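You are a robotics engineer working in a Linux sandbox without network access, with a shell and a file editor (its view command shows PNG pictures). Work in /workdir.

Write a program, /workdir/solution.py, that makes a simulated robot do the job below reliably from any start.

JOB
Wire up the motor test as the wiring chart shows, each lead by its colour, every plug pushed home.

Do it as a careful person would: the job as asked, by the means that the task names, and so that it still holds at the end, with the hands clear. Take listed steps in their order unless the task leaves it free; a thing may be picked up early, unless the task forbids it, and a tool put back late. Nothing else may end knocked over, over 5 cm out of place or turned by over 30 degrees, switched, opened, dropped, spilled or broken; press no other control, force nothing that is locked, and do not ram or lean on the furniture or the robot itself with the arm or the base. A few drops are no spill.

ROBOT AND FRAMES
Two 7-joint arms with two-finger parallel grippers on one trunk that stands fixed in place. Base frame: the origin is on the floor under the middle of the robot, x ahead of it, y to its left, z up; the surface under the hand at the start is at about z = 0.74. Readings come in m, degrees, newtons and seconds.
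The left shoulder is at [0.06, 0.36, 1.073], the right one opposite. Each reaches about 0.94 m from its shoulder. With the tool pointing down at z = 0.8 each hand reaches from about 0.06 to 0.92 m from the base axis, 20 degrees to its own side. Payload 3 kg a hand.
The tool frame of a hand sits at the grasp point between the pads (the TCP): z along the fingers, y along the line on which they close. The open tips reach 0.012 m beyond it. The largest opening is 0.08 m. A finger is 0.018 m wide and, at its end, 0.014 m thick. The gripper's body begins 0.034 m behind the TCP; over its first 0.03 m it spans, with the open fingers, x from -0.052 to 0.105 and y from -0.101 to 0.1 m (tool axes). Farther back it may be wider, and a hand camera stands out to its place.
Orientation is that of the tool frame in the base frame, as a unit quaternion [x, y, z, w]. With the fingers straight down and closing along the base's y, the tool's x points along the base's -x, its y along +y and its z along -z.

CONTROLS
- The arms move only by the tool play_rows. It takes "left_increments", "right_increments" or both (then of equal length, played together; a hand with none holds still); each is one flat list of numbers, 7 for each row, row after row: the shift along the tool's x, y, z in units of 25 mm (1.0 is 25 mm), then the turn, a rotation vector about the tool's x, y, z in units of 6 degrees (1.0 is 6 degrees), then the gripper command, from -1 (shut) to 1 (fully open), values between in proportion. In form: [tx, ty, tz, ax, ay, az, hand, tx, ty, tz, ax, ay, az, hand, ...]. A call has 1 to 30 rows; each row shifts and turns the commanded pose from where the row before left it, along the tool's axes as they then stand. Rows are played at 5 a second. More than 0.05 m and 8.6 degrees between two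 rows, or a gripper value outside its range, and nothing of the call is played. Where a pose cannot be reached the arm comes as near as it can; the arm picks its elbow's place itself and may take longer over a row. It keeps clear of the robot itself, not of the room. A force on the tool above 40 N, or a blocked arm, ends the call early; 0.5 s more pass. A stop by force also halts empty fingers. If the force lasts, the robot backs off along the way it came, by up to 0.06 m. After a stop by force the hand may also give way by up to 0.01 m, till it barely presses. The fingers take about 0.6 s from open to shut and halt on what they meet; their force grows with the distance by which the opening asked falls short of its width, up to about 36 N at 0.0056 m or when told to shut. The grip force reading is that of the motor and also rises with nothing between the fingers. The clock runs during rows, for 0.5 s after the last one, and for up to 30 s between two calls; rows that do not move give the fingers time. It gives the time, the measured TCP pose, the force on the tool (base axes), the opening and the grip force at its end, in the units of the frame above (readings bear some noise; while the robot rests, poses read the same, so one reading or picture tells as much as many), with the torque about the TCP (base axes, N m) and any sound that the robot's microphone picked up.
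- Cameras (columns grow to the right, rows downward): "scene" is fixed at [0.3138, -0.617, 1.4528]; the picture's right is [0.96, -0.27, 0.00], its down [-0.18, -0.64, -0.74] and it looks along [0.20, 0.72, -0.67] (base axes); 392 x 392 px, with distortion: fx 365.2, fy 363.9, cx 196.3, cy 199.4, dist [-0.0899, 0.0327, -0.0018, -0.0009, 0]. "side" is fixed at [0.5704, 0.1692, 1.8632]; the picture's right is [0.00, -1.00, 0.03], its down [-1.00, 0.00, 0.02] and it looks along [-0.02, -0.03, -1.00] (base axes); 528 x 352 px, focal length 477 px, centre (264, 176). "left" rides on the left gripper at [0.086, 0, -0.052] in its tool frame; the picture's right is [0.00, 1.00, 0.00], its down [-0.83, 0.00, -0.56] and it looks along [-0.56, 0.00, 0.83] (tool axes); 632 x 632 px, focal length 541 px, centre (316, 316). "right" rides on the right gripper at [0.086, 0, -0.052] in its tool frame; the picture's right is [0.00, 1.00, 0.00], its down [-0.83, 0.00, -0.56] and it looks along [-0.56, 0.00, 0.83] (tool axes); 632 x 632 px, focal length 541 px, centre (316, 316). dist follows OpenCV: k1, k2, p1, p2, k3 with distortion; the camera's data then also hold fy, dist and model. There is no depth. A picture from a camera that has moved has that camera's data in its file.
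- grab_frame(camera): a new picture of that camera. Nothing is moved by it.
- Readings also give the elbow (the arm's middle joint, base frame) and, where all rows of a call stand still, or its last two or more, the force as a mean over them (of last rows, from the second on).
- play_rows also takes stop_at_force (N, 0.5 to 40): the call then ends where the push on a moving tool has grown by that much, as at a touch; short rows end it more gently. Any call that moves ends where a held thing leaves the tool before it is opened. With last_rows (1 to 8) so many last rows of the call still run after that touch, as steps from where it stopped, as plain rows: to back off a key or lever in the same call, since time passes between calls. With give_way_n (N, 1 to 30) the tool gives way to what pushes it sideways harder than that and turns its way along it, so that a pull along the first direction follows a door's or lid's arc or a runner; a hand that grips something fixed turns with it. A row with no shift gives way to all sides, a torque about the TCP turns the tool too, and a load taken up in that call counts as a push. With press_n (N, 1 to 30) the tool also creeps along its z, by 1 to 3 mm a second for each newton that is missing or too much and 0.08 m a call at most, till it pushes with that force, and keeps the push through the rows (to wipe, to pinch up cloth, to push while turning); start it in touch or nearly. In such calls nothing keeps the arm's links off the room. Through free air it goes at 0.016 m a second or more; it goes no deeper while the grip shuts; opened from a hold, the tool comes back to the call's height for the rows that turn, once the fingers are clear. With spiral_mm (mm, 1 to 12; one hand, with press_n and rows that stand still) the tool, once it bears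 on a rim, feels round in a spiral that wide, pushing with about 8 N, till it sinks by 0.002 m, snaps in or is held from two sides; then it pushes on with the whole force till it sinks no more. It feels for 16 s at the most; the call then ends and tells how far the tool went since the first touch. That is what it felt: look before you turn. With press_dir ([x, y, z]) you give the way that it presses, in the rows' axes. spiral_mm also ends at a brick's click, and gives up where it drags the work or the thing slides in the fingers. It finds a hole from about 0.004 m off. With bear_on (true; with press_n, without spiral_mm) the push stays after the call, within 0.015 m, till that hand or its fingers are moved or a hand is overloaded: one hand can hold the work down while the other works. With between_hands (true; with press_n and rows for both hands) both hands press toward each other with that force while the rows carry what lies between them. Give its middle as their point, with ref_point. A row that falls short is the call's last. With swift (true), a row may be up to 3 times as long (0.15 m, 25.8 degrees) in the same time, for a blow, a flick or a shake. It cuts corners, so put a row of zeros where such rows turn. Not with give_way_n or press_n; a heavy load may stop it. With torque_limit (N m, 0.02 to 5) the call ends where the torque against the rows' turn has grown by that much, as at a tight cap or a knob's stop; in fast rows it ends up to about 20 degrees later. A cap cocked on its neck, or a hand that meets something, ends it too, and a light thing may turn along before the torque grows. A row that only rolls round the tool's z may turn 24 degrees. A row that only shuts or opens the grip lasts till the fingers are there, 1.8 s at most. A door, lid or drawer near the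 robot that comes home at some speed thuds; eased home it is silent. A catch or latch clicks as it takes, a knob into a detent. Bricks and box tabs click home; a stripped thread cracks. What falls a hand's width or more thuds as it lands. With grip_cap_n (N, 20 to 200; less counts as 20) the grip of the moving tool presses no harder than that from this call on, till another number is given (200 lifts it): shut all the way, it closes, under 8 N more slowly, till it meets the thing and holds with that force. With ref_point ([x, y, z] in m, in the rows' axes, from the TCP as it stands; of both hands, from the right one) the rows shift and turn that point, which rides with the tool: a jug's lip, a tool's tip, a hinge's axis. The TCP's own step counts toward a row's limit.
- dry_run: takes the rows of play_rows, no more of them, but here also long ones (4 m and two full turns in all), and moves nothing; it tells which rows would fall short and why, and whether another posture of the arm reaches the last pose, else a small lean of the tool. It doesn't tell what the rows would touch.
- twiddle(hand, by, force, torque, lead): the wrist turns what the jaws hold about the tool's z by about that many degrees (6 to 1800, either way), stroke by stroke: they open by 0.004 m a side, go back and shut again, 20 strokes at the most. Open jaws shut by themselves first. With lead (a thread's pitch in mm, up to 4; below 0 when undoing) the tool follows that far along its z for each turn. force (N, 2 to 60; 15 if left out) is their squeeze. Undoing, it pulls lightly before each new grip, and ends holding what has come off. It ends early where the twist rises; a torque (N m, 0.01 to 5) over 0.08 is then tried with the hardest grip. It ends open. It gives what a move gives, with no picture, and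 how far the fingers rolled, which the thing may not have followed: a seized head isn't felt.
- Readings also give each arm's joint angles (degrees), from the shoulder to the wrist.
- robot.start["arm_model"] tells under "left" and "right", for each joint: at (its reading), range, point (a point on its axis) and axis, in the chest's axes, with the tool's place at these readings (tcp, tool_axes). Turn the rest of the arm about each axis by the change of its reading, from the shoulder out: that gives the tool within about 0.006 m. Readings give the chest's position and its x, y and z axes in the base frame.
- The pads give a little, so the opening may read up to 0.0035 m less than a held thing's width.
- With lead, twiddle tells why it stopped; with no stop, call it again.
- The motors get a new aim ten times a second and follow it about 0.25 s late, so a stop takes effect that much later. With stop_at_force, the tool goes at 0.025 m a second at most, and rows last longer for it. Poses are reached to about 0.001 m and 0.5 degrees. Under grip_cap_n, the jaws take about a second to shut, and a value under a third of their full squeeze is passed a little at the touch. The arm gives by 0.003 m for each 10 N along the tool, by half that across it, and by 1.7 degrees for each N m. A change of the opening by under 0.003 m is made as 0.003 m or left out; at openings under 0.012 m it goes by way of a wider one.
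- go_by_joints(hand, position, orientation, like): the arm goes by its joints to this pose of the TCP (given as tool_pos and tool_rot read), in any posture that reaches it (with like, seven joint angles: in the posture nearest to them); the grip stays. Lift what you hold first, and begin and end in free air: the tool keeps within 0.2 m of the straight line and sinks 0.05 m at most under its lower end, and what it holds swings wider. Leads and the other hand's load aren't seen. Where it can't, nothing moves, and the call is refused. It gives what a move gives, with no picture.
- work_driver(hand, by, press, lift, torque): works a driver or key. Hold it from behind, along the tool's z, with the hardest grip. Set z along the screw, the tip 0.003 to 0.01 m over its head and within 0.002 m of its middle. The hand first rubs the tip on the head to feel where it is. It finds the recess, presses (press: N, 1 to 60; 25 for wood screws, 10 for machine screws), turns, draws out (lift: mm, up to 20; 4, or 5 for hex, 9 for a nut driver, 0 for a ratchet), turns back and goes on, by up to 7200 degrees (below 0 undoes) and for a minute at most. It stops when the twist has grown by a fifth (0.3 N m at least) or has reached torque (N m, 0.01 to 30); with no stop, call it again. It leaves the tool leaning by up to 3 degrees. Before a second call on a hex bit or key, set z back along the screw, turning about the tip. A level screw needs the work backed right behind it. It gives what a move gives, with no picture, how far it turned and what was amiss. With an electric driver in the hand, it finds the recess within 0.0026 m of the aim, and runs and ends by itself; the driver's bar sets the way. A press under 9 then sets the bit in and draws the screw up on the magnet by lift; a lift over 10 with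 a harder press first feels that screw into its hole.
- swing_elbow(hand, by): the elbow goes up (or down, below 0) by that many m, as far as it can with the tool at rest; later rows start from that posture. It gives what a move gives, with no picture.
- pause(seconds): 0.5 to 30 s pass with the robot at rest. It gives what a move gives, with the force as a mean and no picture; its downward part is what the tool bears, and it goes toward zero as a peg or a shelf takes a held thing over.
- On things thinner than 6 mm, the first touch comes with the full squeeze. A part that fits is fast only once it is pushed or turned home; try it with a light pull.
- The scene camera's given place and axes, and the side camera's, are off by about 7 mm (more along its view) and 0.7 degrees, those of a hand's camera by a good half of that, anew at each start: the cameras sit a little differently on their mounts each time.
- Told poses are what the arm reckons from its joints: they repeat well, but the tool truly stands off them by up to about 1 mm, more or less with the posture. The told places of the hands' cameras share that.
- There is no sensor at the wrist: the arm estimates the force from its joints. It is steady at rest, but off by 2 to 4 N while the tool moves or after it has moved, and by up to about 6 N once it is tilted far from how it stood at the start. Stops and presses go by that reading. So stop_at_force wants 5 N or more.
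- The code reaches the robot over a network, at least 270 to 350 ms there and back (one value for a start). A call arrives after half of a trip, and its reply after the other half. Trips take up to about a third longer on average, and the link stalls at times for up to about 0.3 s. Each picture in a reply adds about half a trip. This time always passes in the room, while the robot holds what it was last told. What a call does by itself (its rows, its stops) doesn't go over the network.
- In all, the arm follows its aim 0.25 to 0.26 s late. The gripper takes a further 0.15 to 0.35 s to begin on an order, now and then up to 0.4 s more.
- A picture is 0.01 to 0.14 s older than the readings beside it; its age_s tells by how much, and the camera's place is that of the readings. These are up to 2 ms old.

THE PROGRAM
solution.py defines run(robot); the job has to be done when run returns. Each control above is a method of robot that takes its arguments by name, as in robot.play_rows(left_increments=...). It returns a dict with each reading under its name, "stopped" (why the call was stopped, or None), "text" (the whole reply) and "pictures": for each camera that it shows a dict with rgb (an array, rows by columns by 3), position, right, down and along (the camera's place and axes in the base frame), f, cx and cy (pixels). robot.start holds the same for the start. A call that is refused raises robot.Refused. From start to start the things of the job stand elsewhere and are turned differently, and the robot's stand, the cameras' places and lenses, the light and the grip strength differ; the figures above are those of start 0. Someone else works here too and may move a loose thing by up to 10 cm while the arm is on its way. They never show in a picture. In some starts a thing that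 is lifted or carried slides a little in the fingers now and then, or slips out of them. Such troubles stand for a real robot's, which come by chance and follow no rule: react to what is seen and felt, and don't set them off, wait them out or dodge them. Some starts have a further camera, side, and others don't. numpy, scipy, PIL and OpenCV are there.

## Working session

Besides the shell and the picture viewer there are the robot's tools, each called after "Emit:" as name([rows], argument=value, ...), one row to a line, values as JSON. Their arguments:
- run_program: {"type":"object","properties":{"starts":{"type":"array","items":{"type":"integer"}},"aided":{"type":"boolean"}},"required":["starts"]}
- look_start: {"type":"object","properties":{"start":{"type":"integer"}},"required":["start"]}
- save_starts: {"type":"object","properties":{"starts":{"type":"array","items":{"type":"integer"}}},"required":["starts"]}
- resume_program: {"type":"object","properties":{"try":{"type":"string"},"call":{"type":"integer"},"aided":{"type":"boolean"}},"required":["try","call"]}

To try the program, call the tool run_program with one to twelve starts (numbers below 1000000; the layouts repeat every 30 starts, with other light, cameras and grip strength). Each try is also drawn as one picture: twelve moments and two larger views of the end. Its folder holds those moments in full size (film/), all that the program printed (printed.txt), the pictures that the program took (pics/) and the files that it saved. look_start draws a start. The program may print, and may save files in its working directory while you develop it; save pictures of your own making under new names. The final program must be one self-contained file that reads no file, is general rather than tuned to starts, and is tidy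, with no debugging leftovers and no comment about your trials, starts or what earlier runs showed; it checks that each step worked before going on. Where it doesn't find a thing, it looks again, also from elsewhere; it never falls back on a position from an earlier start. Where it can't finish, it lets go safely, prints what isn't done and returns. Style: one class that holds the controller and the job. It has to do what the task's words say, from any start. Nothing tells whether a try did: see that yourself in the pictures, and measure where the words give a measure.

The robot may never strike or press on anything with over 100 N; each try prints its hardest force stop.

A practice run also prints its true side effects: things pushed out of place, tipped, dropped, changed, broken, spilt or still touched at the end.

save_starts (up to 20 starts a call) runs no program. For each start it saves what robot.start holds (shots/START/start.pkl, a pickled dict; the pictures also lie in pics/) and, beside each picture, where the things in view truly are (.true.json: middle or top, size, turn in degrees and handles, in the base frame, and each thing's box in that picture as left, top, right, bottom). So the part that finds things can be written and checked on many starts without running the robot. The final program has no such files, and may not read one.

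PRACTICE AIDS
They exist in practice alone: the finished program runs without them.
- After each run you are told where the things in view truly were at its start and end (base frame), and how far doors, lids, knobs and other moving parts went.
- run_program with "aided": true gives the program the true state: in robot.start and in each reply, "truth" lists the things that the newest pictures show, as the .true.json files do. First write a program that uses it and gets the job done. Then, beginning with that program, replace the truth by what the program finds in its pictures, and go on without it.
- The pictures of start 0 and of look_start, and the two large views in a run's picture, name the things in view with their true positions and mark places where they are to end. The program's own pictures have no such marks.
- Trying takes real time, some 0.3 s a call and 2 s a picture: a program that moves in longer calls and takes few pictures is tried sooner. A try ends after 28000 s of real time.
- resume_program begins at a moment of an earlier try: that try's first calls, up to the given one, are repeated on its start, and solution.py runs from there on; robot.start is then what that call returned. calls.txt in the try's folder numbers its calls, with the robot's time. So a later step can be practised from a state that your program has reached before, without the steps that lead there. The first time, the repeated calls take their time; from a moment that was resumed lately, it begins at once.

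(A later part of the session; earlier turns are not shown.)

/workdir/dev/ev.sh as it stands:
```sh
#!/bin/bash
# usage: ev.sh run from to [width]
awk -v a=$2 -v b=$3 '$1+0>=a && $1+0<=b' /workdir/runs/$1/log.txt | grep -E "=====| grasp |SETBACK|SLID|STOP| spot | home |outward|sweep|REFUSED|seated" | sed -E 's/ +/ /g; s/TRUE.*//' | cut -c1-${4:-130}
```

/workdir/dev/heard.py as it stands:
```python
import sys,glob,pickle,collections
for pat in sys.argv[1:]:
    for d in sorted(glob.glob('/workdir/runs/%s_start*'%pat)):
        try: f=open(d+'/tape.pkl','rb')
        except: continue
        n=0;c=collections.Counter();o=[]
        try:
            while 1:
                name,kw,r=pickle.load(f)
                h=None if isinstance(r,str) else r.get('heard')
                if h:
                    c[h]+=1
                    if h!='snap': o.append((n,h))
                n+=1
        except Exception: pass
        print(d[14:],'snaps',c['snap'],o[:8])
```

Emit:
run_program(starts=[14,28,0,1,7,13,3,5,6,12,8,9], aided=true)

```text
start 14: the program ran to its end; ended at 1087 s after 526 calls; force stops 0; side effects: none; picture: runs/038_start14/film.png
truly, at the start (base frame, m): red lead middle [0.741, 0.33, 0.742]; red plug middle [0.608, 0.324, 0.746], turned -79.0 degrees; red plug middle [0.615, 0.284, 0.746], turned -79.0 degrees; yellow lead middle [0.777, -0.487, 0.742]; yellow plug middle [0.675, -0.4, 0.746], turned -122.0 degrees; yellow plug middle [0.653, -0.434, 0.746], turned -122.0 degrees; blue lead middle [0.552, 0.351, 0.742]; blue plug middle [0.444, 0.429, 0.746], turned -117.0 degrees; blue plug middle [0.425, 0.394, 0.746], turned -117.0 degrees; black lead middle [0.554, -0.225, 0.742]; black plug middle [0.426, -0.193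, 0.746], turned -56.0 degrees; black plug middle [0.448, -0.227, 0.746], turned -56.0 degrees; green lead middle [0.731, 0.202, 0.742]; green plug middle [0.603, 0.242, 0.746], turned -98.0 degrees; green plug middle [0.597, 0.201, 0.746], turned -98.0 degrees; purple lead middle [0.584, -0.434, 0.742]
truly, at the end (base frame, m): red lead middle [0.639, 0.021, 0.809]; yellow lead middle [0.624, -0.097, 0.822]; yellow plug middle [0.682, -0.186, 0.801], turned 88.0 degrees; yellow plug middle [0.695, -0.054, 0.801], turned -172.0 degrees; blue lead middle [0.564, -0.132, 0.821]; black lead middle [0.561, 0.171, 0.809]; black plug middle [0.592, 0.145, 0.783], turned -73.0 degrees; green lead middle [0.466, -0.103, 0.786]; purple lead middle [0.516, 0.016, 0.807]; purple plug middle [0.532, 0.147, 0.783], turned -102.0 degrees; purple plug middle [0.518, -0.129, 0.801], turned 83.0 degrees; brown knob middle [0.545, 0.485, 0.75], turned -90.0 degrees; brown knob middle [0.545, 0.545, 0.75], turned -90.0 degrees; ribbed collar middle [0.41, -0.67, 0.758], turned -90.0 degrees; square filter can middle [0.615, 0.539, 0.766], turned -90.0 degrees; brown knob middle [0.545, 0.605, 0.75], turned -90.0 degrees
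All plugs are home as the chart shows.

start 28: the program ran to its end; ended at 1103 s after 514 calls; force stops 0; side effects: none; picture: runs/038_start28/film.png
truly, at the start (base frame, m): red lead middle [0.586, 0.288, 0.744]; red plug middle [0.476, 0.363, 0.746], turned -115.0 degrees; red plug middle [0.457, 0.328, 0.746], turned -117.0 degrees; yellow lead middle [0.783, -0.449, 0.742]; yellow plug middle [0.673, -0.371, 0.746], turned -117.0 degrees; yellow plug middle [0.655, -0.407, 0.746], turned -117.0 degrees; blue lead middle [0.781, 0.402, 0.742]; blue plug middle [0.66, 0.46, 0.746], turned -107.0 degrees; blue plug middle [0.649, 0.421, 0.746], turned -107.0 degrees; black lead middle [0.604, -0.212, 0.743]; black plug middle [0.471, -0.19, 0.746], turned -92.0 degrees; black plug middle [0.471, -0.231, 0.746], turned -91.0 degrees; green lead middle [0.556, 0.274, 0.742]; green plug middle [0.434, 0.218, 0.746], turned -60.0 degrees; green plug middle [0.456, 0.184, 0.746], turned -57.0 degrees; purple lead middle [0.645, -0.277, 0.742]
truly, at the end (base frame, m): red lead middle [0.655, 0.052, 0.805]; red plug middle [0.706, 0.05, 0.801], turned -63.0 degrees; red plug middle [0.693, 0.125, 0.821], turned 88.0 degrees; yellow lead middle [0.712, -0.072, 0.81]; yellow plug middle [0.696, -0.128, 0.801], turned 85.0 degrees; yellow plug middle [0.707, 0.002, 0.801], turned 122.0 degrees; blue lead middle [0.627, -0.106, 0.801]; blue plug middle [0.699, -0.072, 0.801], turned -173.0 degrees; blue plug middle [0.592, 0.009, 0.783], turned 175.0 degrees; black lead middle [0.577, 0.188, 0.811]; black plug middle [0.688, 0.195, 0.821], turned 44.0 degrees; black plug middle [0.592, 0.199, 0.783], turned 117.0 degrees; green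 lead middle [0.529, -0.052, 0.809]; green plug middle [0.497, -0.117, 0.801], turned 161.0 degrees; green plug middle [0.532, 0.009, 0.783], turned 128.0 degrees; purple lead middle [0.504, 0.068, 0.803]
All plugs are home as the chart shows.

start 0: the program ran to its end; ended at 1185 s after 539 calls; force stops 1, the hardest at 40 N; side effects: none; picture: runs/038_start0/film.png
truly, at the start (base frame, m): red lead middle [0.726, 0.484, 0.742]; red plug middle [0.602, 0.433, 0.746], turned -59.0 degrees; red plug middle [0.623, 0.399, 0.746], turned -59.0 degrees; yellow lead middle [0.561, -0.293, 0.742]; yellow plug middle [0.443, -0.228, 0.746], turned -110.0 degrees; yellow plug middle [0.429, -0.266, 0.746], turned -110.0 degrees; blue lead middle [0.673, 0.565, 0.752]; blue plug middle [0.559, 0.538, 0.746], turned -76.0 degrees; blue plug middle [0.569, 0.499, 0.746], turned -76.0 degrees; black lead middle [0.733, -0.154, 0.742]; black plug middle [0.599, -0.154, 0.746], turned -81.0 degrees; black plug middle [0.605, -0.194, 0.746], turned -81.0 degrees; green lead middle [0.551, 0.154, 0.742]; green plug middle [0.44, 0.23, 0.746], turned -116.0 degrees; green plug middle [0.423, 0.193, 0.746], turned -116.0 degrees; purple lead middle [0.667, -0.231, 0.742]
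truly, at the end (base frame, m): red lead middle [0.658, 0.144, 0.819]; red plug middle [0.674, 0.173, 0.821], turned 91.0 degrees; red plug middle [0.695, 0.094, 0.801], turned -66.0 degrees; yellow lead middle [0.612, -0.001, 0.809]; yellow plug middle [0.695, 0.046, 0.801], turned -34.0 degrees; yellow plug middle [0.674, -0.078, 0.801], turned 75.0 degrees; blue lead middle [0.608, 0.059, 0.797]; blue plug middle [0.674, -0.022, 0.801], turned -59.0 degrees; blue plug middle [0.594, 0.061, 0.783], turned 152.0 degrees; black lead middle [0.575, 0.234, 0.816]; black plug middle [0.673, 0.243, 0.821], turned 90.0 degrees; black plug middle [0.59, 0.251, 0.783], turned 127.0 degrees; green lead middle [0.451, 0.003, 0.783]; green plug middle [0.534, 0.06, 0.783], turned 66.0 degrees; green plug middle [0.499, -0.073, 0.801], turned 80.0 degrees; purple lead middle [0.494, 0.087, 0.796]
All plugs are home as the chart shows.

start 1: the program ran to its end; ended at 1521 s after 711 calls; force stops 1, the hardest at 40 N; side effects: none; picture: runs/038_start1/film.png
truly, at the start (base frame, m): red lead middle [0.563, 0.351, 0.742]; red plug middle [0.439, 0.302, 0.746], turned -60.0 degrees; red plug middle [0.459, 0.267, 0.746], turned -60.0 degrees; yellow lead middle [0.733, -0.451, 0.742]; yellow plug middle [0.631, -0.363, 0.746], turned -122.0 degrees; yellow plug middle [0.61, -0.396, 0.746], turned -122.0 degrees; blue lead middle [0.734, 0.477, 0.742]; blue plug middle [0.6, 0.472, 0.746], turned -79.0 degrees; blue plug middle [0.608, 0.433, 0.746], turned -79.0 degrees; black lead middle [0.595, -0.187, 0.742]; black plug middle [0.463, -0.161, 0.746], turned -92.0 degrees; black plug middle [0.462, -0.201, 0.746], turned -92.0 degrees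; green lead middle [0.695, 0.21, 0.742]; green plug middle [0.585, 0.286, 0.746], turned -116.0 degrees; green plug middle [0.567, 0.25, 0.746], turned -116.0 degrees; purple lead middle [0.544, -0.293, 0.742]
truly, at the end (base frame, m): red lead middle [0.666, 0.092, 0.819]; red plug middle [0.684, 0.129, 0.821], turned 93.0 degrees; yellow lead middle [0.632, -0.042, 0.806]; yellow plug middle [0.675, -0.13, 0.801], turned 91.0 degrees; yellow plug middle [0.693, -0.006, 0.801], turned -136.0 degrees; blue lead middle [0.583, -0.089, 0.81]; blue plug middle [0.674, -0.074, 0.801], turned 79.0 degrees; blue plug middle [0.582, 0.013, 0.783], turned 172.0 degrees; black lead middle [0.59, 0.188, 0.81]; black plug middle [0.577, 0.202, 0.783], turned 176.0 degrees; black plug middle [0.677, 0.199, 0.821], turned -100.0 degrees; green lead middle [0.529, -0.04, 0.803]; green plug middle [0.522, 0.011, 0.783], turned -40.0 degrees; green plug middle [0.527, -0.133, 0.801], turned 49.0 degrees; purple lead middle [0.482, 0.039, 0.788]; purple plug middle [0.517, 0.201, 0.783], turned -129.0 degrees
All plugs are home as the chart shows.

start 7: the program ran to its end; ended at 1082 s after 504 calls; force stops 0; side effects: none; picture: runs/038_start7/film.png
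truly, at the start (base frame, m): red lead middle [0.596, 0.38, 0.742]; red plug middle [0.468, 0.339, 0.746], turned -64.0 degrees; red plug middle [0.486, 0.303, 0.746], turned -64.0 degrees; yellow lead middle [0.692, -0.356, 0.743]; yellow plug middle [0.558, -0.34, 0.746], turned -87.0 degrees; yellow plug middle [0.56, -0.38, 0.746], turned -87.0 degrees; blue lead middle [0.627, 0.456, 0.742]; blue plug middle [0.494, 0.427, 0.746], turned -61.0 degrees; blue plug middle [0.514, 0.393, 0.746], turned -61.0 degrees; black lead middle [0.618, -0.284, 0.742]; black plug middle [0.498, -0.223, 0.746], turned -108.0 degrees; black plug middle [0.485, -0.261, 0.746], turned -108.0 degrees; green lead middle [0.609, 0.149, 0.742]; green plug middle [0.504, 0.233, 0.746], turned -120.0 degrees; green plug middle [0.484, 0.198, 0.746], turned -120.0 degrees; purple lead middle [0.78, -0.344, 0.743]
truly, at the end (base frame, m): red lead middle [0.741, 0.105, 0.817]; red plug middle [0.743, 0.134, 0.821], turned 97.0 degrees; red plug middle [0.745, 0.044, 0.801], turned -38.0 degrees; yellow lead middle [0.66, -0.06, 0.826]; yellow plug middle [0.744, -0.004, 0.801], turned -17.0 degrees; yellow plug middle [0.735, -0.135, 0.801], turned -94.0 degrees; blue lead middle [0.613, -0.064, 0.825]; blue plug middle [0.634, 0.007, 0.783], turned 162.0 degrees; blue plug middle [0.735, -0.079, 0.801], turned -65.0 degrees; black lead middle [0.637, 0.213, 0.825]; black plug middle [0.654, 0.196, 0.783], turned 110.0 degrees; black plug middle [0.739, 0.204, 0.821], turned -98.0 degrees; green lead middle [0.529, -0.071, 0.804]; green plug middle [0.58, -0.136, 0.801], turned -2.0 degrees; green plug middle [0.574, 0.014, 0.783], turned -89.0 degrees; purple lead middle [0.548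, 0.056, 0.799]
All plugs are home as the chart shows.

start 13: the program ran to its end; ended at 1157 s after 563 calls; force stops 0; side effects: none; picture: runs/038_start13/film.png
truly, at the start (base frame, m): red lead middle [0.592, 0.308, 0.742]; red plug middle [0.457, 0.322, 0.746], turned -82.0 degrees; red plug middle [0.463, 0.281, 0.746], turned -82.0 degrees; yellow lead middle [0.768, -0.493, 0.742]; yellow plug middle [0.675, -0.396, 0.746], turned -128.0 degrees; yellow plug middle [0.651, -0.427, 0.746], turned -128.0 degrees; blue lead middle [0.652, 0.389, 0.742]; blue plug middle [0.518, 0.374, 0.746], turned -75.0 degrees; blue plug middle [0.529, 0.336, 0.746], turned -75.0 degrees; black lead middle [0.601, -0.2, 0.77]; black plug middle [0.496, -0.212, 0.746], turned -86.0 degrees; black plug middle [0.499, -0.252, 0.746], turned -86.0 degrees; green lead middle [0.609, 0.185, 0.742]; green plug middle [0.502, 0.193, 0.746], turned -125.0 degrees; green plug middle [0.479, 0.16, 0.746], turned -125.0 degrees; purple lead middle [0.673, -0.293, 0.742]
truly, at the end (base frame, m): red lead middle [0.705, 0.088, 0.833]; red plug middle [0.729, 0.082, 0.821], turned 95.0 degrees; red plug middle [0.748, -0.006, 0.801], turned -86.0 degrees; yellow lead middle [0.719, -0.131, 0.828]; yellow plug middle [0.733, -0.18, 0.801], turned 86.0 degrees; yellow plug middle [0.756, -0.053, 0.804], turned -172.0 degrees; blue lead middle [0.68, -0.148, 0.834]; blue plug middle [0.737, -0.124, 0.801], turned -90.0 degrees; blue plug middle [0.629, -0.046, 0.783], turned 171.0 degrees; black lead middle [0.617, 0.145, 0.829]; black plug middle [0.725, 0.152, 0.821], turned 169.0 degrees; black plug middle [0.633, 0.144, 0.783], turned 91.0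 degrees; green lead middle [0.498, -0.133, 0.789]; green plug middle [0.566, -0.193, 0.801], turned -60.0 degrees; green plug middle [0.569, -0.044, 0.783], turned 110.0 degrees; purple lead middle [0.539, 0.01, 0.791]
All plugs are home as the chart shows.

start 3: the program ran to its end; ended at 1276 s after 603 calls; force stops 0; side effects: none; picture: runs/038_start3/film.png
truly, at the start (base frame, m): red lead middle [0.737, 0.339, 0.743]; red plug middle [0.604, 0.328, 0.746], turned -81.0 degrees; red plug middle [0.612, 0.289, 0.746], turned -77.0 degrees; yellow lead middle [0.63, -0.406, 0.742]; yellow plug middle [0.496, -0.414, 0.746], turned -78.0 degrees; yellow plug middle [0.504, -0.453, 0.746], turned -78.0 degrees; blue lead middle [0.654, 0.375, 0.743]; blue plug middle [0.519, 0.394, 0.746], turned -90.0 degrees; blue plug middle [0.524, 0.354, 0.746], turned -88.0 degrees; black lead middle [0.579, -0.244, 0.742]; black plug middle [0.447, -0.278, 0.746], turned -51.0 degrees; black plug middle [0.472, -0.309, 0.746], turned -51.0 degrees; green lead middle [0.614, 0.198, 0.742]; green plug middle [0.491, 0.234, 0.746], turned -109.0 degrees; green plug middle [0.477, 0.195, 0.746], turned -109.0 degrees; purple lead middle [0.739, -0.331, 0.742]
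truly, at the end (base frame, m): red lead middle [0.653, 0.086, 0.839]; red plug middle [0.695, -0.006, 0.801], turned 85.0 degrees; red plug middle [0.673, 0.073, 0.821], turned -96.0 degrees; yellow lead middle [0.613, -0.113, 0.827]; yellow plug middle [0.683, -0.188, 0.801], turned 85.0 degrees; yellow plug middle [0.695, -0.054, 0.801], turned 3.0 degrees; blue lead middle [0.592, -0.173, 0.818]; blue plug middle [0.681, -0.132, 0.801], turned -150.0 degrees; blue plug middle [0.584, -0.061, 0.783], turned 165.0 degrees; black lead middle [0.593, 0.149, 0.808]; black plug middle [0.675, 0.143, 0.821], turned -54.0 degrees; black plug middle [0.591, 0.129, 0.783], turned -56.0 degrees; green lead middle [0.472, -0.109, 0.789]; green plug middle [0.524, -0.059, 0.783], turned 147.0 degrees; green plug middle [0.519, -0.193, 0.801], turned 34.0 degrees; purple lead middle [0.487, 0.011, 0.793]
All plugs are home as the chart shows.

start 5: the program ran to its end; ended at 1027 s after 482 calls; force stops 0; side effects: none; picture: runs/038_start5/film.png
truly, at the start (base frame, m): red lead middle [0.652, 0.225, 0.742]; red plug middle [0.522, 0.259, 0.746], turned -96.0 degrees; red plug middle [0.518, 0.219, 0.746], turned -96.0 degrees; yellow lead middle [0.595, -0.421, 0.742]; yellow plug middle [0.467, -0.38, 0.746], turned -99.0 degrees; yellow plug middle [0.461, -0.42, 0.746], turned -99.0 degrees; blue lead middle [0.704, 0.383, 0.742]; blue plug middle [0.569, 0.372, 0.746], turned -53.0 degrees; blue plug middle [0.593, 0.339, 0.746], turned -53.0 degrees; black lead middle [0.811, -0.327, 0.742]; black plug middle [0.68, -0.298, 0.746], turned -94.0 degrees; black plug middle [0.677, -0.338, 0.746], turned -94.0 degrees; green lead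 middle [0.574, 0.24, 0.746]; green plug middle [0.452, 0.194, 0.746], turned -63.0 degrees; green plug middle [0.471, 0.157, 0.746], turned -63.0 degrees; purple lead middle [0.831, -0.408, 0.742]
truly, at the end (base frame, m): red lead middle [0.658, -0.037, 0.823]; red plug middle [0.755, -0.062, 0.801], turned -50.0 degrees; red plug middle [0.723, 0.026, 0.821], turned 94.0 degrees; yellow lead middle [0.669, -0.166, 0.805]; yellow plug middle [0.727, -0.243, 0.801], turned 93.0 degrees; yellow plug middle [0.752, -0.11, 0.801], turned -167.0 degrees; blue lead middle [0.651, -0.174, 0.779]; blue plug middle [0.723, -0.187, 0.801], turned 54.0 degrees; blue plug middle [0.622, -0.106, 0.783], turned 165.0 degrees; black lead middle [0.616, 0.078, 0.817]; black plug middle [0.724, 0.096, 0.821], turned -112.0 degrees; black plug middle [0.631, 0.084, 0.783], turned 33.0 degrees; green lead middle [0.481, -0.171, 0.791]; green plug middle [0.518, -0.243, 0.801], turned 55.0 degrees; green plug middle [0.562, -0.103, 0.783], turned 114.0 degrees; purple lead middle [0.495, -0.038, 0.79]
All plugs are home as the chart shows.

start 6: the program ran to its end; ended at 1070 s after 517 calls; force stops 0; side effects: none; picture: runs/038_start6/film.png
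truly, at the start (base frame, m): red lead middle [0.696, 0.452, 0.742]; red plug middle [0.568, 0.493, 0.746], turned -99.0 degrees; red plug middle [0.562, 0.453, 0.746], turned -99.0 degrees; yellow lead middle [0.584, -0.304, 0.742]; yellow plug middle [0.454, -0.273, 0.746], turned -95.0 degrees; yellow plug middle [0.45, -0.313, 0.746], turned -95.0 degrees; blue lead middle [0.557, 0.562, 0.742]; blue plug middle [0.424, 0.582, 0.746], turned -90.0 degrees; blue plug middle [0.424, 0.542, 0.746], turned -90.0 degrees; black lead middle [0.672, -0.212, 0.742]; black plug middle [0.583, -0.112, 0.746], turned -130.0 degrees; black plug middle [0.557, -0.143, 0.746], turned -130.0 degrees; green lead middle [0.477, 0.378, 0.742]; green plug middle [0.344, 0.348, 0.746], turned -59.0 degrees; green plug middle [0.365, 0.313, 0.746], turned -59.0 degrees; purple lead middle [0.532, -0.109, 0.745]
truly, at the end (base frame, m): red lead middle [0.612, 0.24, 0.823]; red plug middle [0.645, 0.147, 0.801], turned 64.0 degrees; red plug middle [0.64, 0.237, 0.821], turned 96.0 degrees; yellow lead middle [0.645, 0.039, 0.808]; yellow plug middle [0.645, -0.03, 0.801], turned 93.0 degrees; yellow plug middle [0.645, 0.099, 0.801], turned 107.0 degrees; blue lead middle [0.552, 0.086, 0.793]; blue plug middle [0.648, 0.026, 0.801], turned 65.0 degrees; blue plug middle [0.547, 0.104, 0.783], turned 169.0 degrees; black lead middle [0.539, 0.276, 0.813]; black plug middle [0.637, 0.308, 0.821], turned 103.0 degrees; black plug middle [0.544, 0.294, 0.783], turned 113.0 degrees; green lead middle [0.489, 0.036, 0.8]; green plug middle [0.468, -0.049, 0.801], turned 62.0 degrees; green plug middle [0.487, 0.103, 0.783], turned 120.0 degrees; purple lead middle [0.473, 0.147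, 0.793]
All plugs are home as the chart shows.

start 12: the program ran to its end; ended at 1100 s after 504 calls; force stops 0; side effects: none; picture: runs/038_start12/film.png
truly, at the start (base frame, m): red lead middle [0.581, 0.373, 0.742]; red plug middle [0.447, 0.382, 0.746], turned -85.0 degrees; red plug middle [0.45, 0.342, 0.746], turned -85.0 degrees; yellow lead middle [0.781, -0.349, 0.742]; yellow plug middle [0.648, -0.328, 0.746], turned -90.0 degrees; yellow plug middle [0.648, -0.368, 0.746], turned -90.0 degrees; blue lead middle [0.711, 0.42, 0.742]; blue plug middle [0.582, 0.454, 0.746], turned -97.0 degrees; blue plug middle [0.577, 0.414, 0.746], turned -93.0 degrees; black lead middle [0.599, -0.246, 0.746]; black plug middle [0.476, -0.198, 0.746], turned -103.0 degrees; black plug middle [0.467, -0.238, 0.746], turned -103.0 degrees; green lead middle [0.547, 0.189, 0.771]; green plug middle [0.426, 0.188, 0.746], turned -85.0 degrees; green plug middle [0.429, 0.147, 0.746], turned -85.0 degrees; purple lead middle [0.664, -0.228, 0.742]
truly, at the end (base frame, m): red lead middle [0.694, 0.102, 0.82]; red plug middle [0.695, 0.044, 0.801], turned 11.0 degrees; red plug middle [0.698, 0.13, 0.821], turned 94.0 degrees; yellow lead middle [0.611, -0.06, 0.812]; yellow plug middle [0.695, -0.004, 0.801], turned -90.0 degrees; yellow plug middle [0.679, -0.13, 0.801], turned 89.0 degrees; blue lead middle [0.562, -0.071, 0.811]; blue plug middle [0.674, -0.074, 0.801], turned -61.0 degrees; blue plug middle [0.592, 0.01, 0.783], turned 168.0 degrees; black lead middle [0.567, 0.207, 0.823]; black plug middle [0.687, 0.199, 0.821], turned 99.0 degrees; black plug middle [0.593, 0.2, 0.783], turned -73.0 degrees; green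 lead middle [0.461, -0.044, 0.781]; green plug middle [0.485, -0.128, 0.801], turned -5.0 degrees; green plug middle [0.532, 0.01, 0.783], turned -37.0 degrees; purple lead middle [0.485, 0.036, 0.799]
All plugs are home as the chart shows.

start 8: the program ran to its end; ended at 1172 s after 560 calls; force stops 0; side effects: none; picture: runs/038_start8/film.png
truly, at the start (base frame, m): red lead middle [0.689, 0.355, 0.742]; red plug middle [0.558, 0.38, 0.746], turned -92.0 degrees; red plug middle [0.556, 0.34, 0.746], turned -92.0 degrees; yellow lead middle [0.524, -0.381, 0.742]; yellow plug middle [0.407, -0.317, 0.746], turned -110.0 degrees; yellow plug middle [0.393, -0.354, 0.746], turned -110.0 degrees; blue lead middle [0.526, 0.394, 0.742]; blue plug middle [0.402, 0.376, 0.746], turned -89.0 degrees; blue plug middle [0.402, 0.336, 0.746], turned -89.0 degrees; black lead middle [0.634, -0.236, 0.743]; black plug middle [0.505, -0.197, 0.746], turned -98.0 degrees; black plug middle [0.5, -0.237, 0.746], turned -98.0 degrees; green lead middle [0.548, 0.28, 0.742]; green plug middle [0.414, 0.294, 0.746], turned -88.0 degrees; green plug middle [0.416, 0.254, 0.746], turned -88.0 degrees; purple lead middle [0.505, -0.192, 0.742]
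truly, at the end (base frame, m): red lead middle [0.611, 0.089, 0.817]; red plug middle [0.633, 0.13, 0.821], turned 94.0 degrees; red plug middle [0.644, 0.041, 0.801], turned -68.0 degrees; yellow lead middle [0.581, -0.046, 0.806]; yellow plug middle [0.639, -0.007, 0.801], turned 173.0 degrees; yellow plug middle [0.628, -0.137, 0.801], turned 91.0 degrees; blue lead middle [0.576, 0.005, 0.795]; blue plug middle [0.638, -0.082, 0.801], turned -123.0 degrees; blue plug middle [0.532, -0.003, 0.783], turned 175.0 degrees; black lead middle [0.566, 0.177, 0.803]; black plug middle [0.638, 0.2, 0.821], turned -158.0 degrees; black plug middle [0.54, 0.187, 0.783], turned -52.0 degrees; green lead middle [0.417, -0.059, 0.786]; green plug middle [0.472, -0.001, 0.783], turned 110.0 degrees; green plug middle [0.466, -0.14, 0.801], turned -100.0 degrees; purple lead middle [0.445, 0.059, 0.797]
All plugs are home as the chart shows.

start 9: the program ran to its end; ended at 1018 s after 489 calls; force stops 0; side effects: none; picture: runs/038_start9/film.png
truly, at the start (base frame, m): red lead middle [0.576, 0.254, 0.743]; red plug middle [0.425, 0.257, 0.746], turned -82.0 degrees; red plug middle [0.467, 0.225, 0.746], turned -94.0 degrees; yellow lead middle [0.626, -0.419, 0.744]; yellow plug middle [0.493, -0.453, 0.746], turned -70.0 degrees; yellow plug middle [0.515, -0.489, 0.746], turned -72.0 degrees; blue lead middle [0.776, 0.305, 0.742]; blue plug middle [0.647, 0.34, 0.746], turned -97.0 degrees; blue plug middle [0.643, 0.301, 0.746], turned -97.0 degrees; black lead middle [0.71, -0.345, 0.743]; black plug middle [0.582, -0.287, 0.746], turned -107.0 degrees; black plug middle [0.583, -0.328, 0.746], turned -107.0 degrees; green lead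 middle [0.543, 0.192, 0.742]; green plug middle [0.415, 0.166, 0.746], turned -76.0 degrees; green plug middle [0.424, 0.126, 0.746], turned -67.0 degrees; purple lead middle [0.569, -0.4, 0.744]
truly, at the end (base frame, m): red lead middle [0.661, -0.004, 0.822]; red plug middle [0.671, 0.032, 0.821], turned 99.0 degrees; red plug middle [0.716, -0.053, 0.801], turned 48.0 degrees; yellow lead middle [0.641, -0.14, 0.822]; yellow plug middle [0.685, -0.235, 0.801], turned 152.0 degrees; yellow plug middle [0.716, -0.101, 0.801], turned 131.0 degrees; blue lead middle [0.592, -0.145, 0.804]; blue plug middle [0.685, -0.179, 0.801], turned 145.0 degrees; blue plug middle [0.582, -0.09, 0.783], turned 157.0 degrees; black lead middle [0.586, 0.12, 0.809]; black plug middle [0.58, 0.1, 0.783], turned 19.0 degrees; black plug middle [0.675, 0.102, 0.821], turned 62.0 degrees; green lead middle [0.519, -0.151, 0.8]; green plug middle [0.497, -0.218, 0.801], turned 82.0 degrees; green plug middle [0.522, -0.091, 0.783], turned 99.0 degrees; purple lead middle [0.469, -0.018, 0.788]
All plugs are home as the chart shows.
```

```bash
cd /workdir; ls runs | tail -15; cat dev/an.sh; dev/an.sh 038 130 | head -120
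```

```text
037_start38
037_start39
037_start40
038_start0
038_start1
038_start12
038_start13
038_start14
038_start28
038_start3
038_start5
038_start6
038_start7
038_start8
038_start9
#!/bin/bash
for r in /workdir/runs/$1_start*; do echo "## $(basename $r) pecks $(grep -c peck $r/log.txt) sweeps $(grep -c ' sweep' $r/log.txt) $(grep ' seated' $r/log.txt | tail -1 | grep -o '0\.[0-9]*' | sort | head -2 | tr '\n' ' ')"; grep "SETBACK\|SPRANG\|RUNUP\|TOW\|SHOVE\|HEARD\|SLID\|STOP\|shake\|outward\|REFUSED\|False\|press 30\|Trace\|Error" $r/log.txt | cut -c1-${2:-150}; done
## 038_start0 pecks 28 sweeps 0 0.92 0.96 
 21   57 outward {'stand'} 9 [0.5637 0.3362 0.773 ] 0.85
271  604 grasp blue left [0.4818 0.4969 0.756 ] [ 90.   0. -20.] SHOVE [0.6171 0.4971 0.756 ] cost 20.2 score 0.89 [0.5718 0.5007 
275  617 SETBACK the blue plug could not be lifted where it lay 
322  736 STOP stopped in row 8 (left hand): the force on the tool passed its limit at 40 N (the readings are from after the stop);
## 038_start1 pecks 33 sweeps 3 0.95 0.95 
 21   52 outward {'stand', 'supply'} 9 [0.7046 0.2965 0.811 ] 0.85
 29   73 HEARD thud
 29   73 STOP stopped in row 7 (left hand): the held thing left the tool; the commanded pose is now the measured one
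 33   82 SETBACK the green plug slipped out of the fingers 
 57  142 outward {'stand', 'supply'} 9 [0.7046 0.2965 0.811 ] 0.85
 71  177 HEARD thud
 71  177 STOP stopped in row 8 (left hand): the held thing left the tool; the commanded pose is now the measured one
 74  187 SETBACK the green plug slipped out of the fingers 
 97  237 outward {'stand'} 9 [0.5716 0.2747 0.773 ] 0.85
115  279 STOP stopped in row 7 (left hand): the force on the tool passed its limit at 40 N (the readings are from after the stop);
117  285 SETBACK an arm did not get where it was sent 
120  294 STOP stopped in row 8 (left hand): the force on the tool changed by as much as was asked; the commanded pose now lies on 
152  366 SETBACK the green plug lay the wrong way in the fingers 
287  655 STOP stopped in row 7 (right hand): the force on the tool changed by as much as was asked; the commanded pose now lies on
291  662 STOP stopped in row 9 (right hand): the force on the tool changed by as much as was asked; the commanded pose now lies on
295  670 STOP stopped in row 9 (right hand): the force on the tool changed by as much as was asked; the commanded pose now lies on
350  780 outward {'ammeter', 'voltmeter'} 9 [ 0.7171 -0.2128  0.791 ] 0.85
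## 038_start12 pecks 25 sweeps 1 0.94 0.95 
 21   53 outward {'stand', 'supply'} 9 [0.7074 0.2982 0.811 ] 0.85
## 038_start13 pecks 33 sweeps 0 0.94 0.95 
 21   55 outward {'stand'} 9 [0.6103 0.226  0.773 ] 0.85
205  443 outward {'voltmeter'} 9 [ 0.6103 -0.2763  0.791 ] 0.85
536 1107 press 26 False [ 0.7552 -0.0529  0.7859] F [-5.3 -3.5 27.3] w 0.0115
542 1120 press 30 True [ 0.7572 -0.0535  0.7788] F [ 0.   0.9 27.6] w 0.0115
## 038_start14 pecks 25 sweeps 0 0.93 0.94 
 21   53 outward {'supply'} 9 [0.714  0.2533 0.811 ] 0.85
199  422 outward {'voltmeter'} 9 [ 0.556  -0.2702  0.791 ] 0.85
## 038_start28 pecks 28 sweeps 0 0.92 0.93 
 21   57 outward {'stand'} 9 [0.5677 0.2824 0.773 ] 0.85
## 038_start3 pecks 38 sweeps 0 0.94 0.95 
 21   56 outward {'supply'} 9 [0.7146 0.2336 0.811 ] 0.85
234  514 outward {'voltmeter', 'ammeter'} 9 [ 0.722  -0.2718  0.791 ] 0.85
## 038_start5 pecks 24 sweeps 0 0.92 0.93 
126  282 grasp purple left [0.363  0.0712 0.756 ] [-197.    0.  -20.] SHOVE [ 0.3329 -0.0247  0.756 ] cost 19.2 score 0.96 [0.3415
130  294 SETBACK the purple plug could not be lifted where it lay 
## 038_start6 pecks 24 sweeps 2 0.91 0.93 
 93  200 outward {'voltmeter', 'ammeter'} 9 [ 0.6835 -0.1144  0.791 ] 0.85
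152  336 STOP stopped in row 6 (right hand): the force on the tool changed by as much as was asked; the commanded pose now lies on
235  506 rise 0.50 SPRANG None
240  513 press 30 False [0.5437 0.2938 0.7585] F [ 0.6  1.7 30.8] w 0.0112
247  530 grasp black left [0.3971 0.1081 0.756 ] [-14.   0. -20.] SHOVE [0.4229 0.2102 0.756 ] cost 22.1 score 0.86 [0.4153 0.1653
249  534 STOP stopped in row 8 (left hand): the force on the tool changed by as much as was asked; the commanded pose now lies on 
250  538 STOP stopped in row 16 (left hand): the force on the tool changed by as much as was asked; the commanded pose now lies on
251  540 STOP stopped in row 9 (left hand): the force on the tool changed by as much as was asked; the commanded pose now lies on 
252  543 SETBACK the black plug could not be lifted where it lay 
## 038_start7 pecks 24 sweeps 0 0.95 0.96 
 21   54 outward {'stand'} 9 [0.6381 0.2823 0.773 ] 0.85
## 038_start8 pecks 26 sweeps 0 0.94 0.94 
 93  202 outward {'voltmeter'} 9 [ 0.5142 -0.2169  0.791 ] 0.85
201  428 outward {'voltmeter', 'ammeter'} 9 [ 0.6526 -0.2237  0.791 ] 0.85
481 1018 press 26 False [ 0.6292 -0.1373  0.7828] F [-3.1 -0.1 27.4] w 0.0105
487 1027 press 30 True [ 0.6285 -0.1375  0.7775] F [-4.   0.4 31.7] w 0.0111
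## 038_start9 pecks 31 sweeps 0 0.93 0.94 
```

```bash
cd /workdir; grep -E "press|rise|home|peck" runs/038_start13/log.txt | tail -30 | cut -c1-200; python3 dev/heard.py 038 | cut -c1-300
```

```text
402  856 peck (0, 0) start [ 0.2 -0.4  3.5] end [ 0.3 -0.1 -3.3] depth 4.9 F [-0.8  0.5  5. ]
403  857 peck (0, 0) start [ 0.2 -0.4  3.5] end [ 0.3 -0.1 -6.9] depth 8.5 F [ 1.8 -0.8  3.6]
404  860 press 26 True [0.7265 0.0833 0.795 ] F [ 2.7 -2.2 24.9] w 0.0111
405  861 rise 0.10  None
405  861 home supply POS True [-0.1  0.1 15.1] tip_error 1.9
439  933 peck (0, 0) start [0.3 0.6 2.9] end [ 0.2 -0.6 -3.4] depth 3.4 F [-0.1  1.9  5.2]
440  934 peck (0, 0) start [0.3 0.6 2.9] end [ 0.1 -0.7 -7. ] depth 7.0 F [-0.8  1.4  4.7]
441  937 press 26 True [ 0.7475 -0.0043  0.7778] F [ 2.9 -0.9 25.5] w 0.0111
442  938 rise 0.00  None
442  938 home switch IN True [ 0.3  0.4 13.5] tip_error 1.6
475 1005 peck (0, 0) start [-0.3 -0.5  2.4] end [ 1.  -0.4 -3.3] depth 3.3 F [-4.  -0.8  2.1]
476 1007 peck (0, 0) start [-0.3 -0.5  2.4] end [ 0.7 -0.3 -6.5] depth 6.5 F [-4.  -1.3  2.1]
477 1009 press 26 True [ 0.7328 -0.1798  0.7757] F [-3.5 -0.4 27. ] w 0.0115
478 1011 rise 0.00  None
478 1011 home ammeter POS True [ 1.9  0.3 14.8] tip_error 2.0
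511 1076 peck (0, 0) start [ 0.1 -1.2  2.9] end [-0.2 -0.  -1.9] depth 1.9 F [-5.9 -0.3  6.7]
512 1077 peck (0, 0) start [ 0.1 -1.2  2.9] end [-0.2 -0.  -2.4] depth 2.4 F [-7.  -1.8 10.2]
516 1082 peck (0, 0) start [ 0.6 -0.3  2.8] end [ 1.1 -0.2  0. ] depth 2.0 F [-5.  -2.5  8.6]
520 1086 peck (1.3, 0) start [-0.1  0.1  3.6] end [ 1.3 -0.2 -0.1] depth 2.1 F [-2.6  0.2  8.5]
524 1091 peck (-1.3, 0) start [0.4 0.7 4.3] end [0.5 0.7 4.3] depth -2.3 F [-9.1  1.  16.2]
527 1094 peck (0, 1.4) start [0.  0.3 3.5] end [0.3 0.4 0.1] depth -2.4 F [-8.5 -0.3  7.9]
530 1098 peck (0, -1.4) start [ 0.2 -0.3  4. ] end [ 0.1 -0.3 -0.2] depth -2.2 F [-7.5 -1.3  8.2]
533 1101 peck (2.6, 0) start [0.2 0.1 3.7] end [ 0.1 -0.1 -3.4] depth 1.0 F [-4.  -0.9  0.5]
534 1103 peck (2.6, 0) start [0.2 0.1 3.7] end [ 0.3 -0.1 -4.2] depth 1.8 F [-5.7 -1.8  3.9]
535 1104 peck (2.6, 0) start [0.2 0.1 3.7] end [ 0.4 -0.1 -4.7] depth 2.3 F [-4.2 -1.9  6.7]
536 1107 press 26 False [ 0.7552 -0.0529  0.7859] F [-5.3 -3.5 27.3] w 0.0115
537 1108 rise 0.00  None
542 1120 press 30 True [ 0.7572 -0.0535  0.7788] F [ 0.   0.9 27.6] w 0.0115
543 1122 rise 0.20  None
543 1122 home switch OUT True [ 2.   0.6 12.1] tip_error 2.0
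038_start0 snaps 12 []
038_start1 snaps 12 [(29, 'thud'), (71, 'thud')]
038_start12 snaps 12 []
038_start13 snaps 12 []
038_start14 snaps 12 []
038_start28 snaps 12 []
038_start3 snaps 12 []
038_start5 snaps 12 []
038_start6 snaps 12 []
038_start7 snaps 12 []
038_start8 snaps 12 []
038_start9 snaps 12 []
```

```bash
cd /workdir; dev/ev.sh 038_start13 500 560 210 | head -120; ls runs/038_start13 runs/038_start13/film
```

```text
543 1122 home switch OUT True [ 2. 0.6 12.1] tip_error 2.0
runs/038_start13:
calls.txt
film
film.png
log.txt
pics
printed.txt
solution.py
tape.pkl

runs/038_start13/film:
00_0s.png
01_62s.png
02_104s.png
03_146s.png
04_203s.png
05_287s.png
06_396s.png
07_547s.png
08_756s.png
09_889s.png
10_1042s.png
11_1157s.png
```

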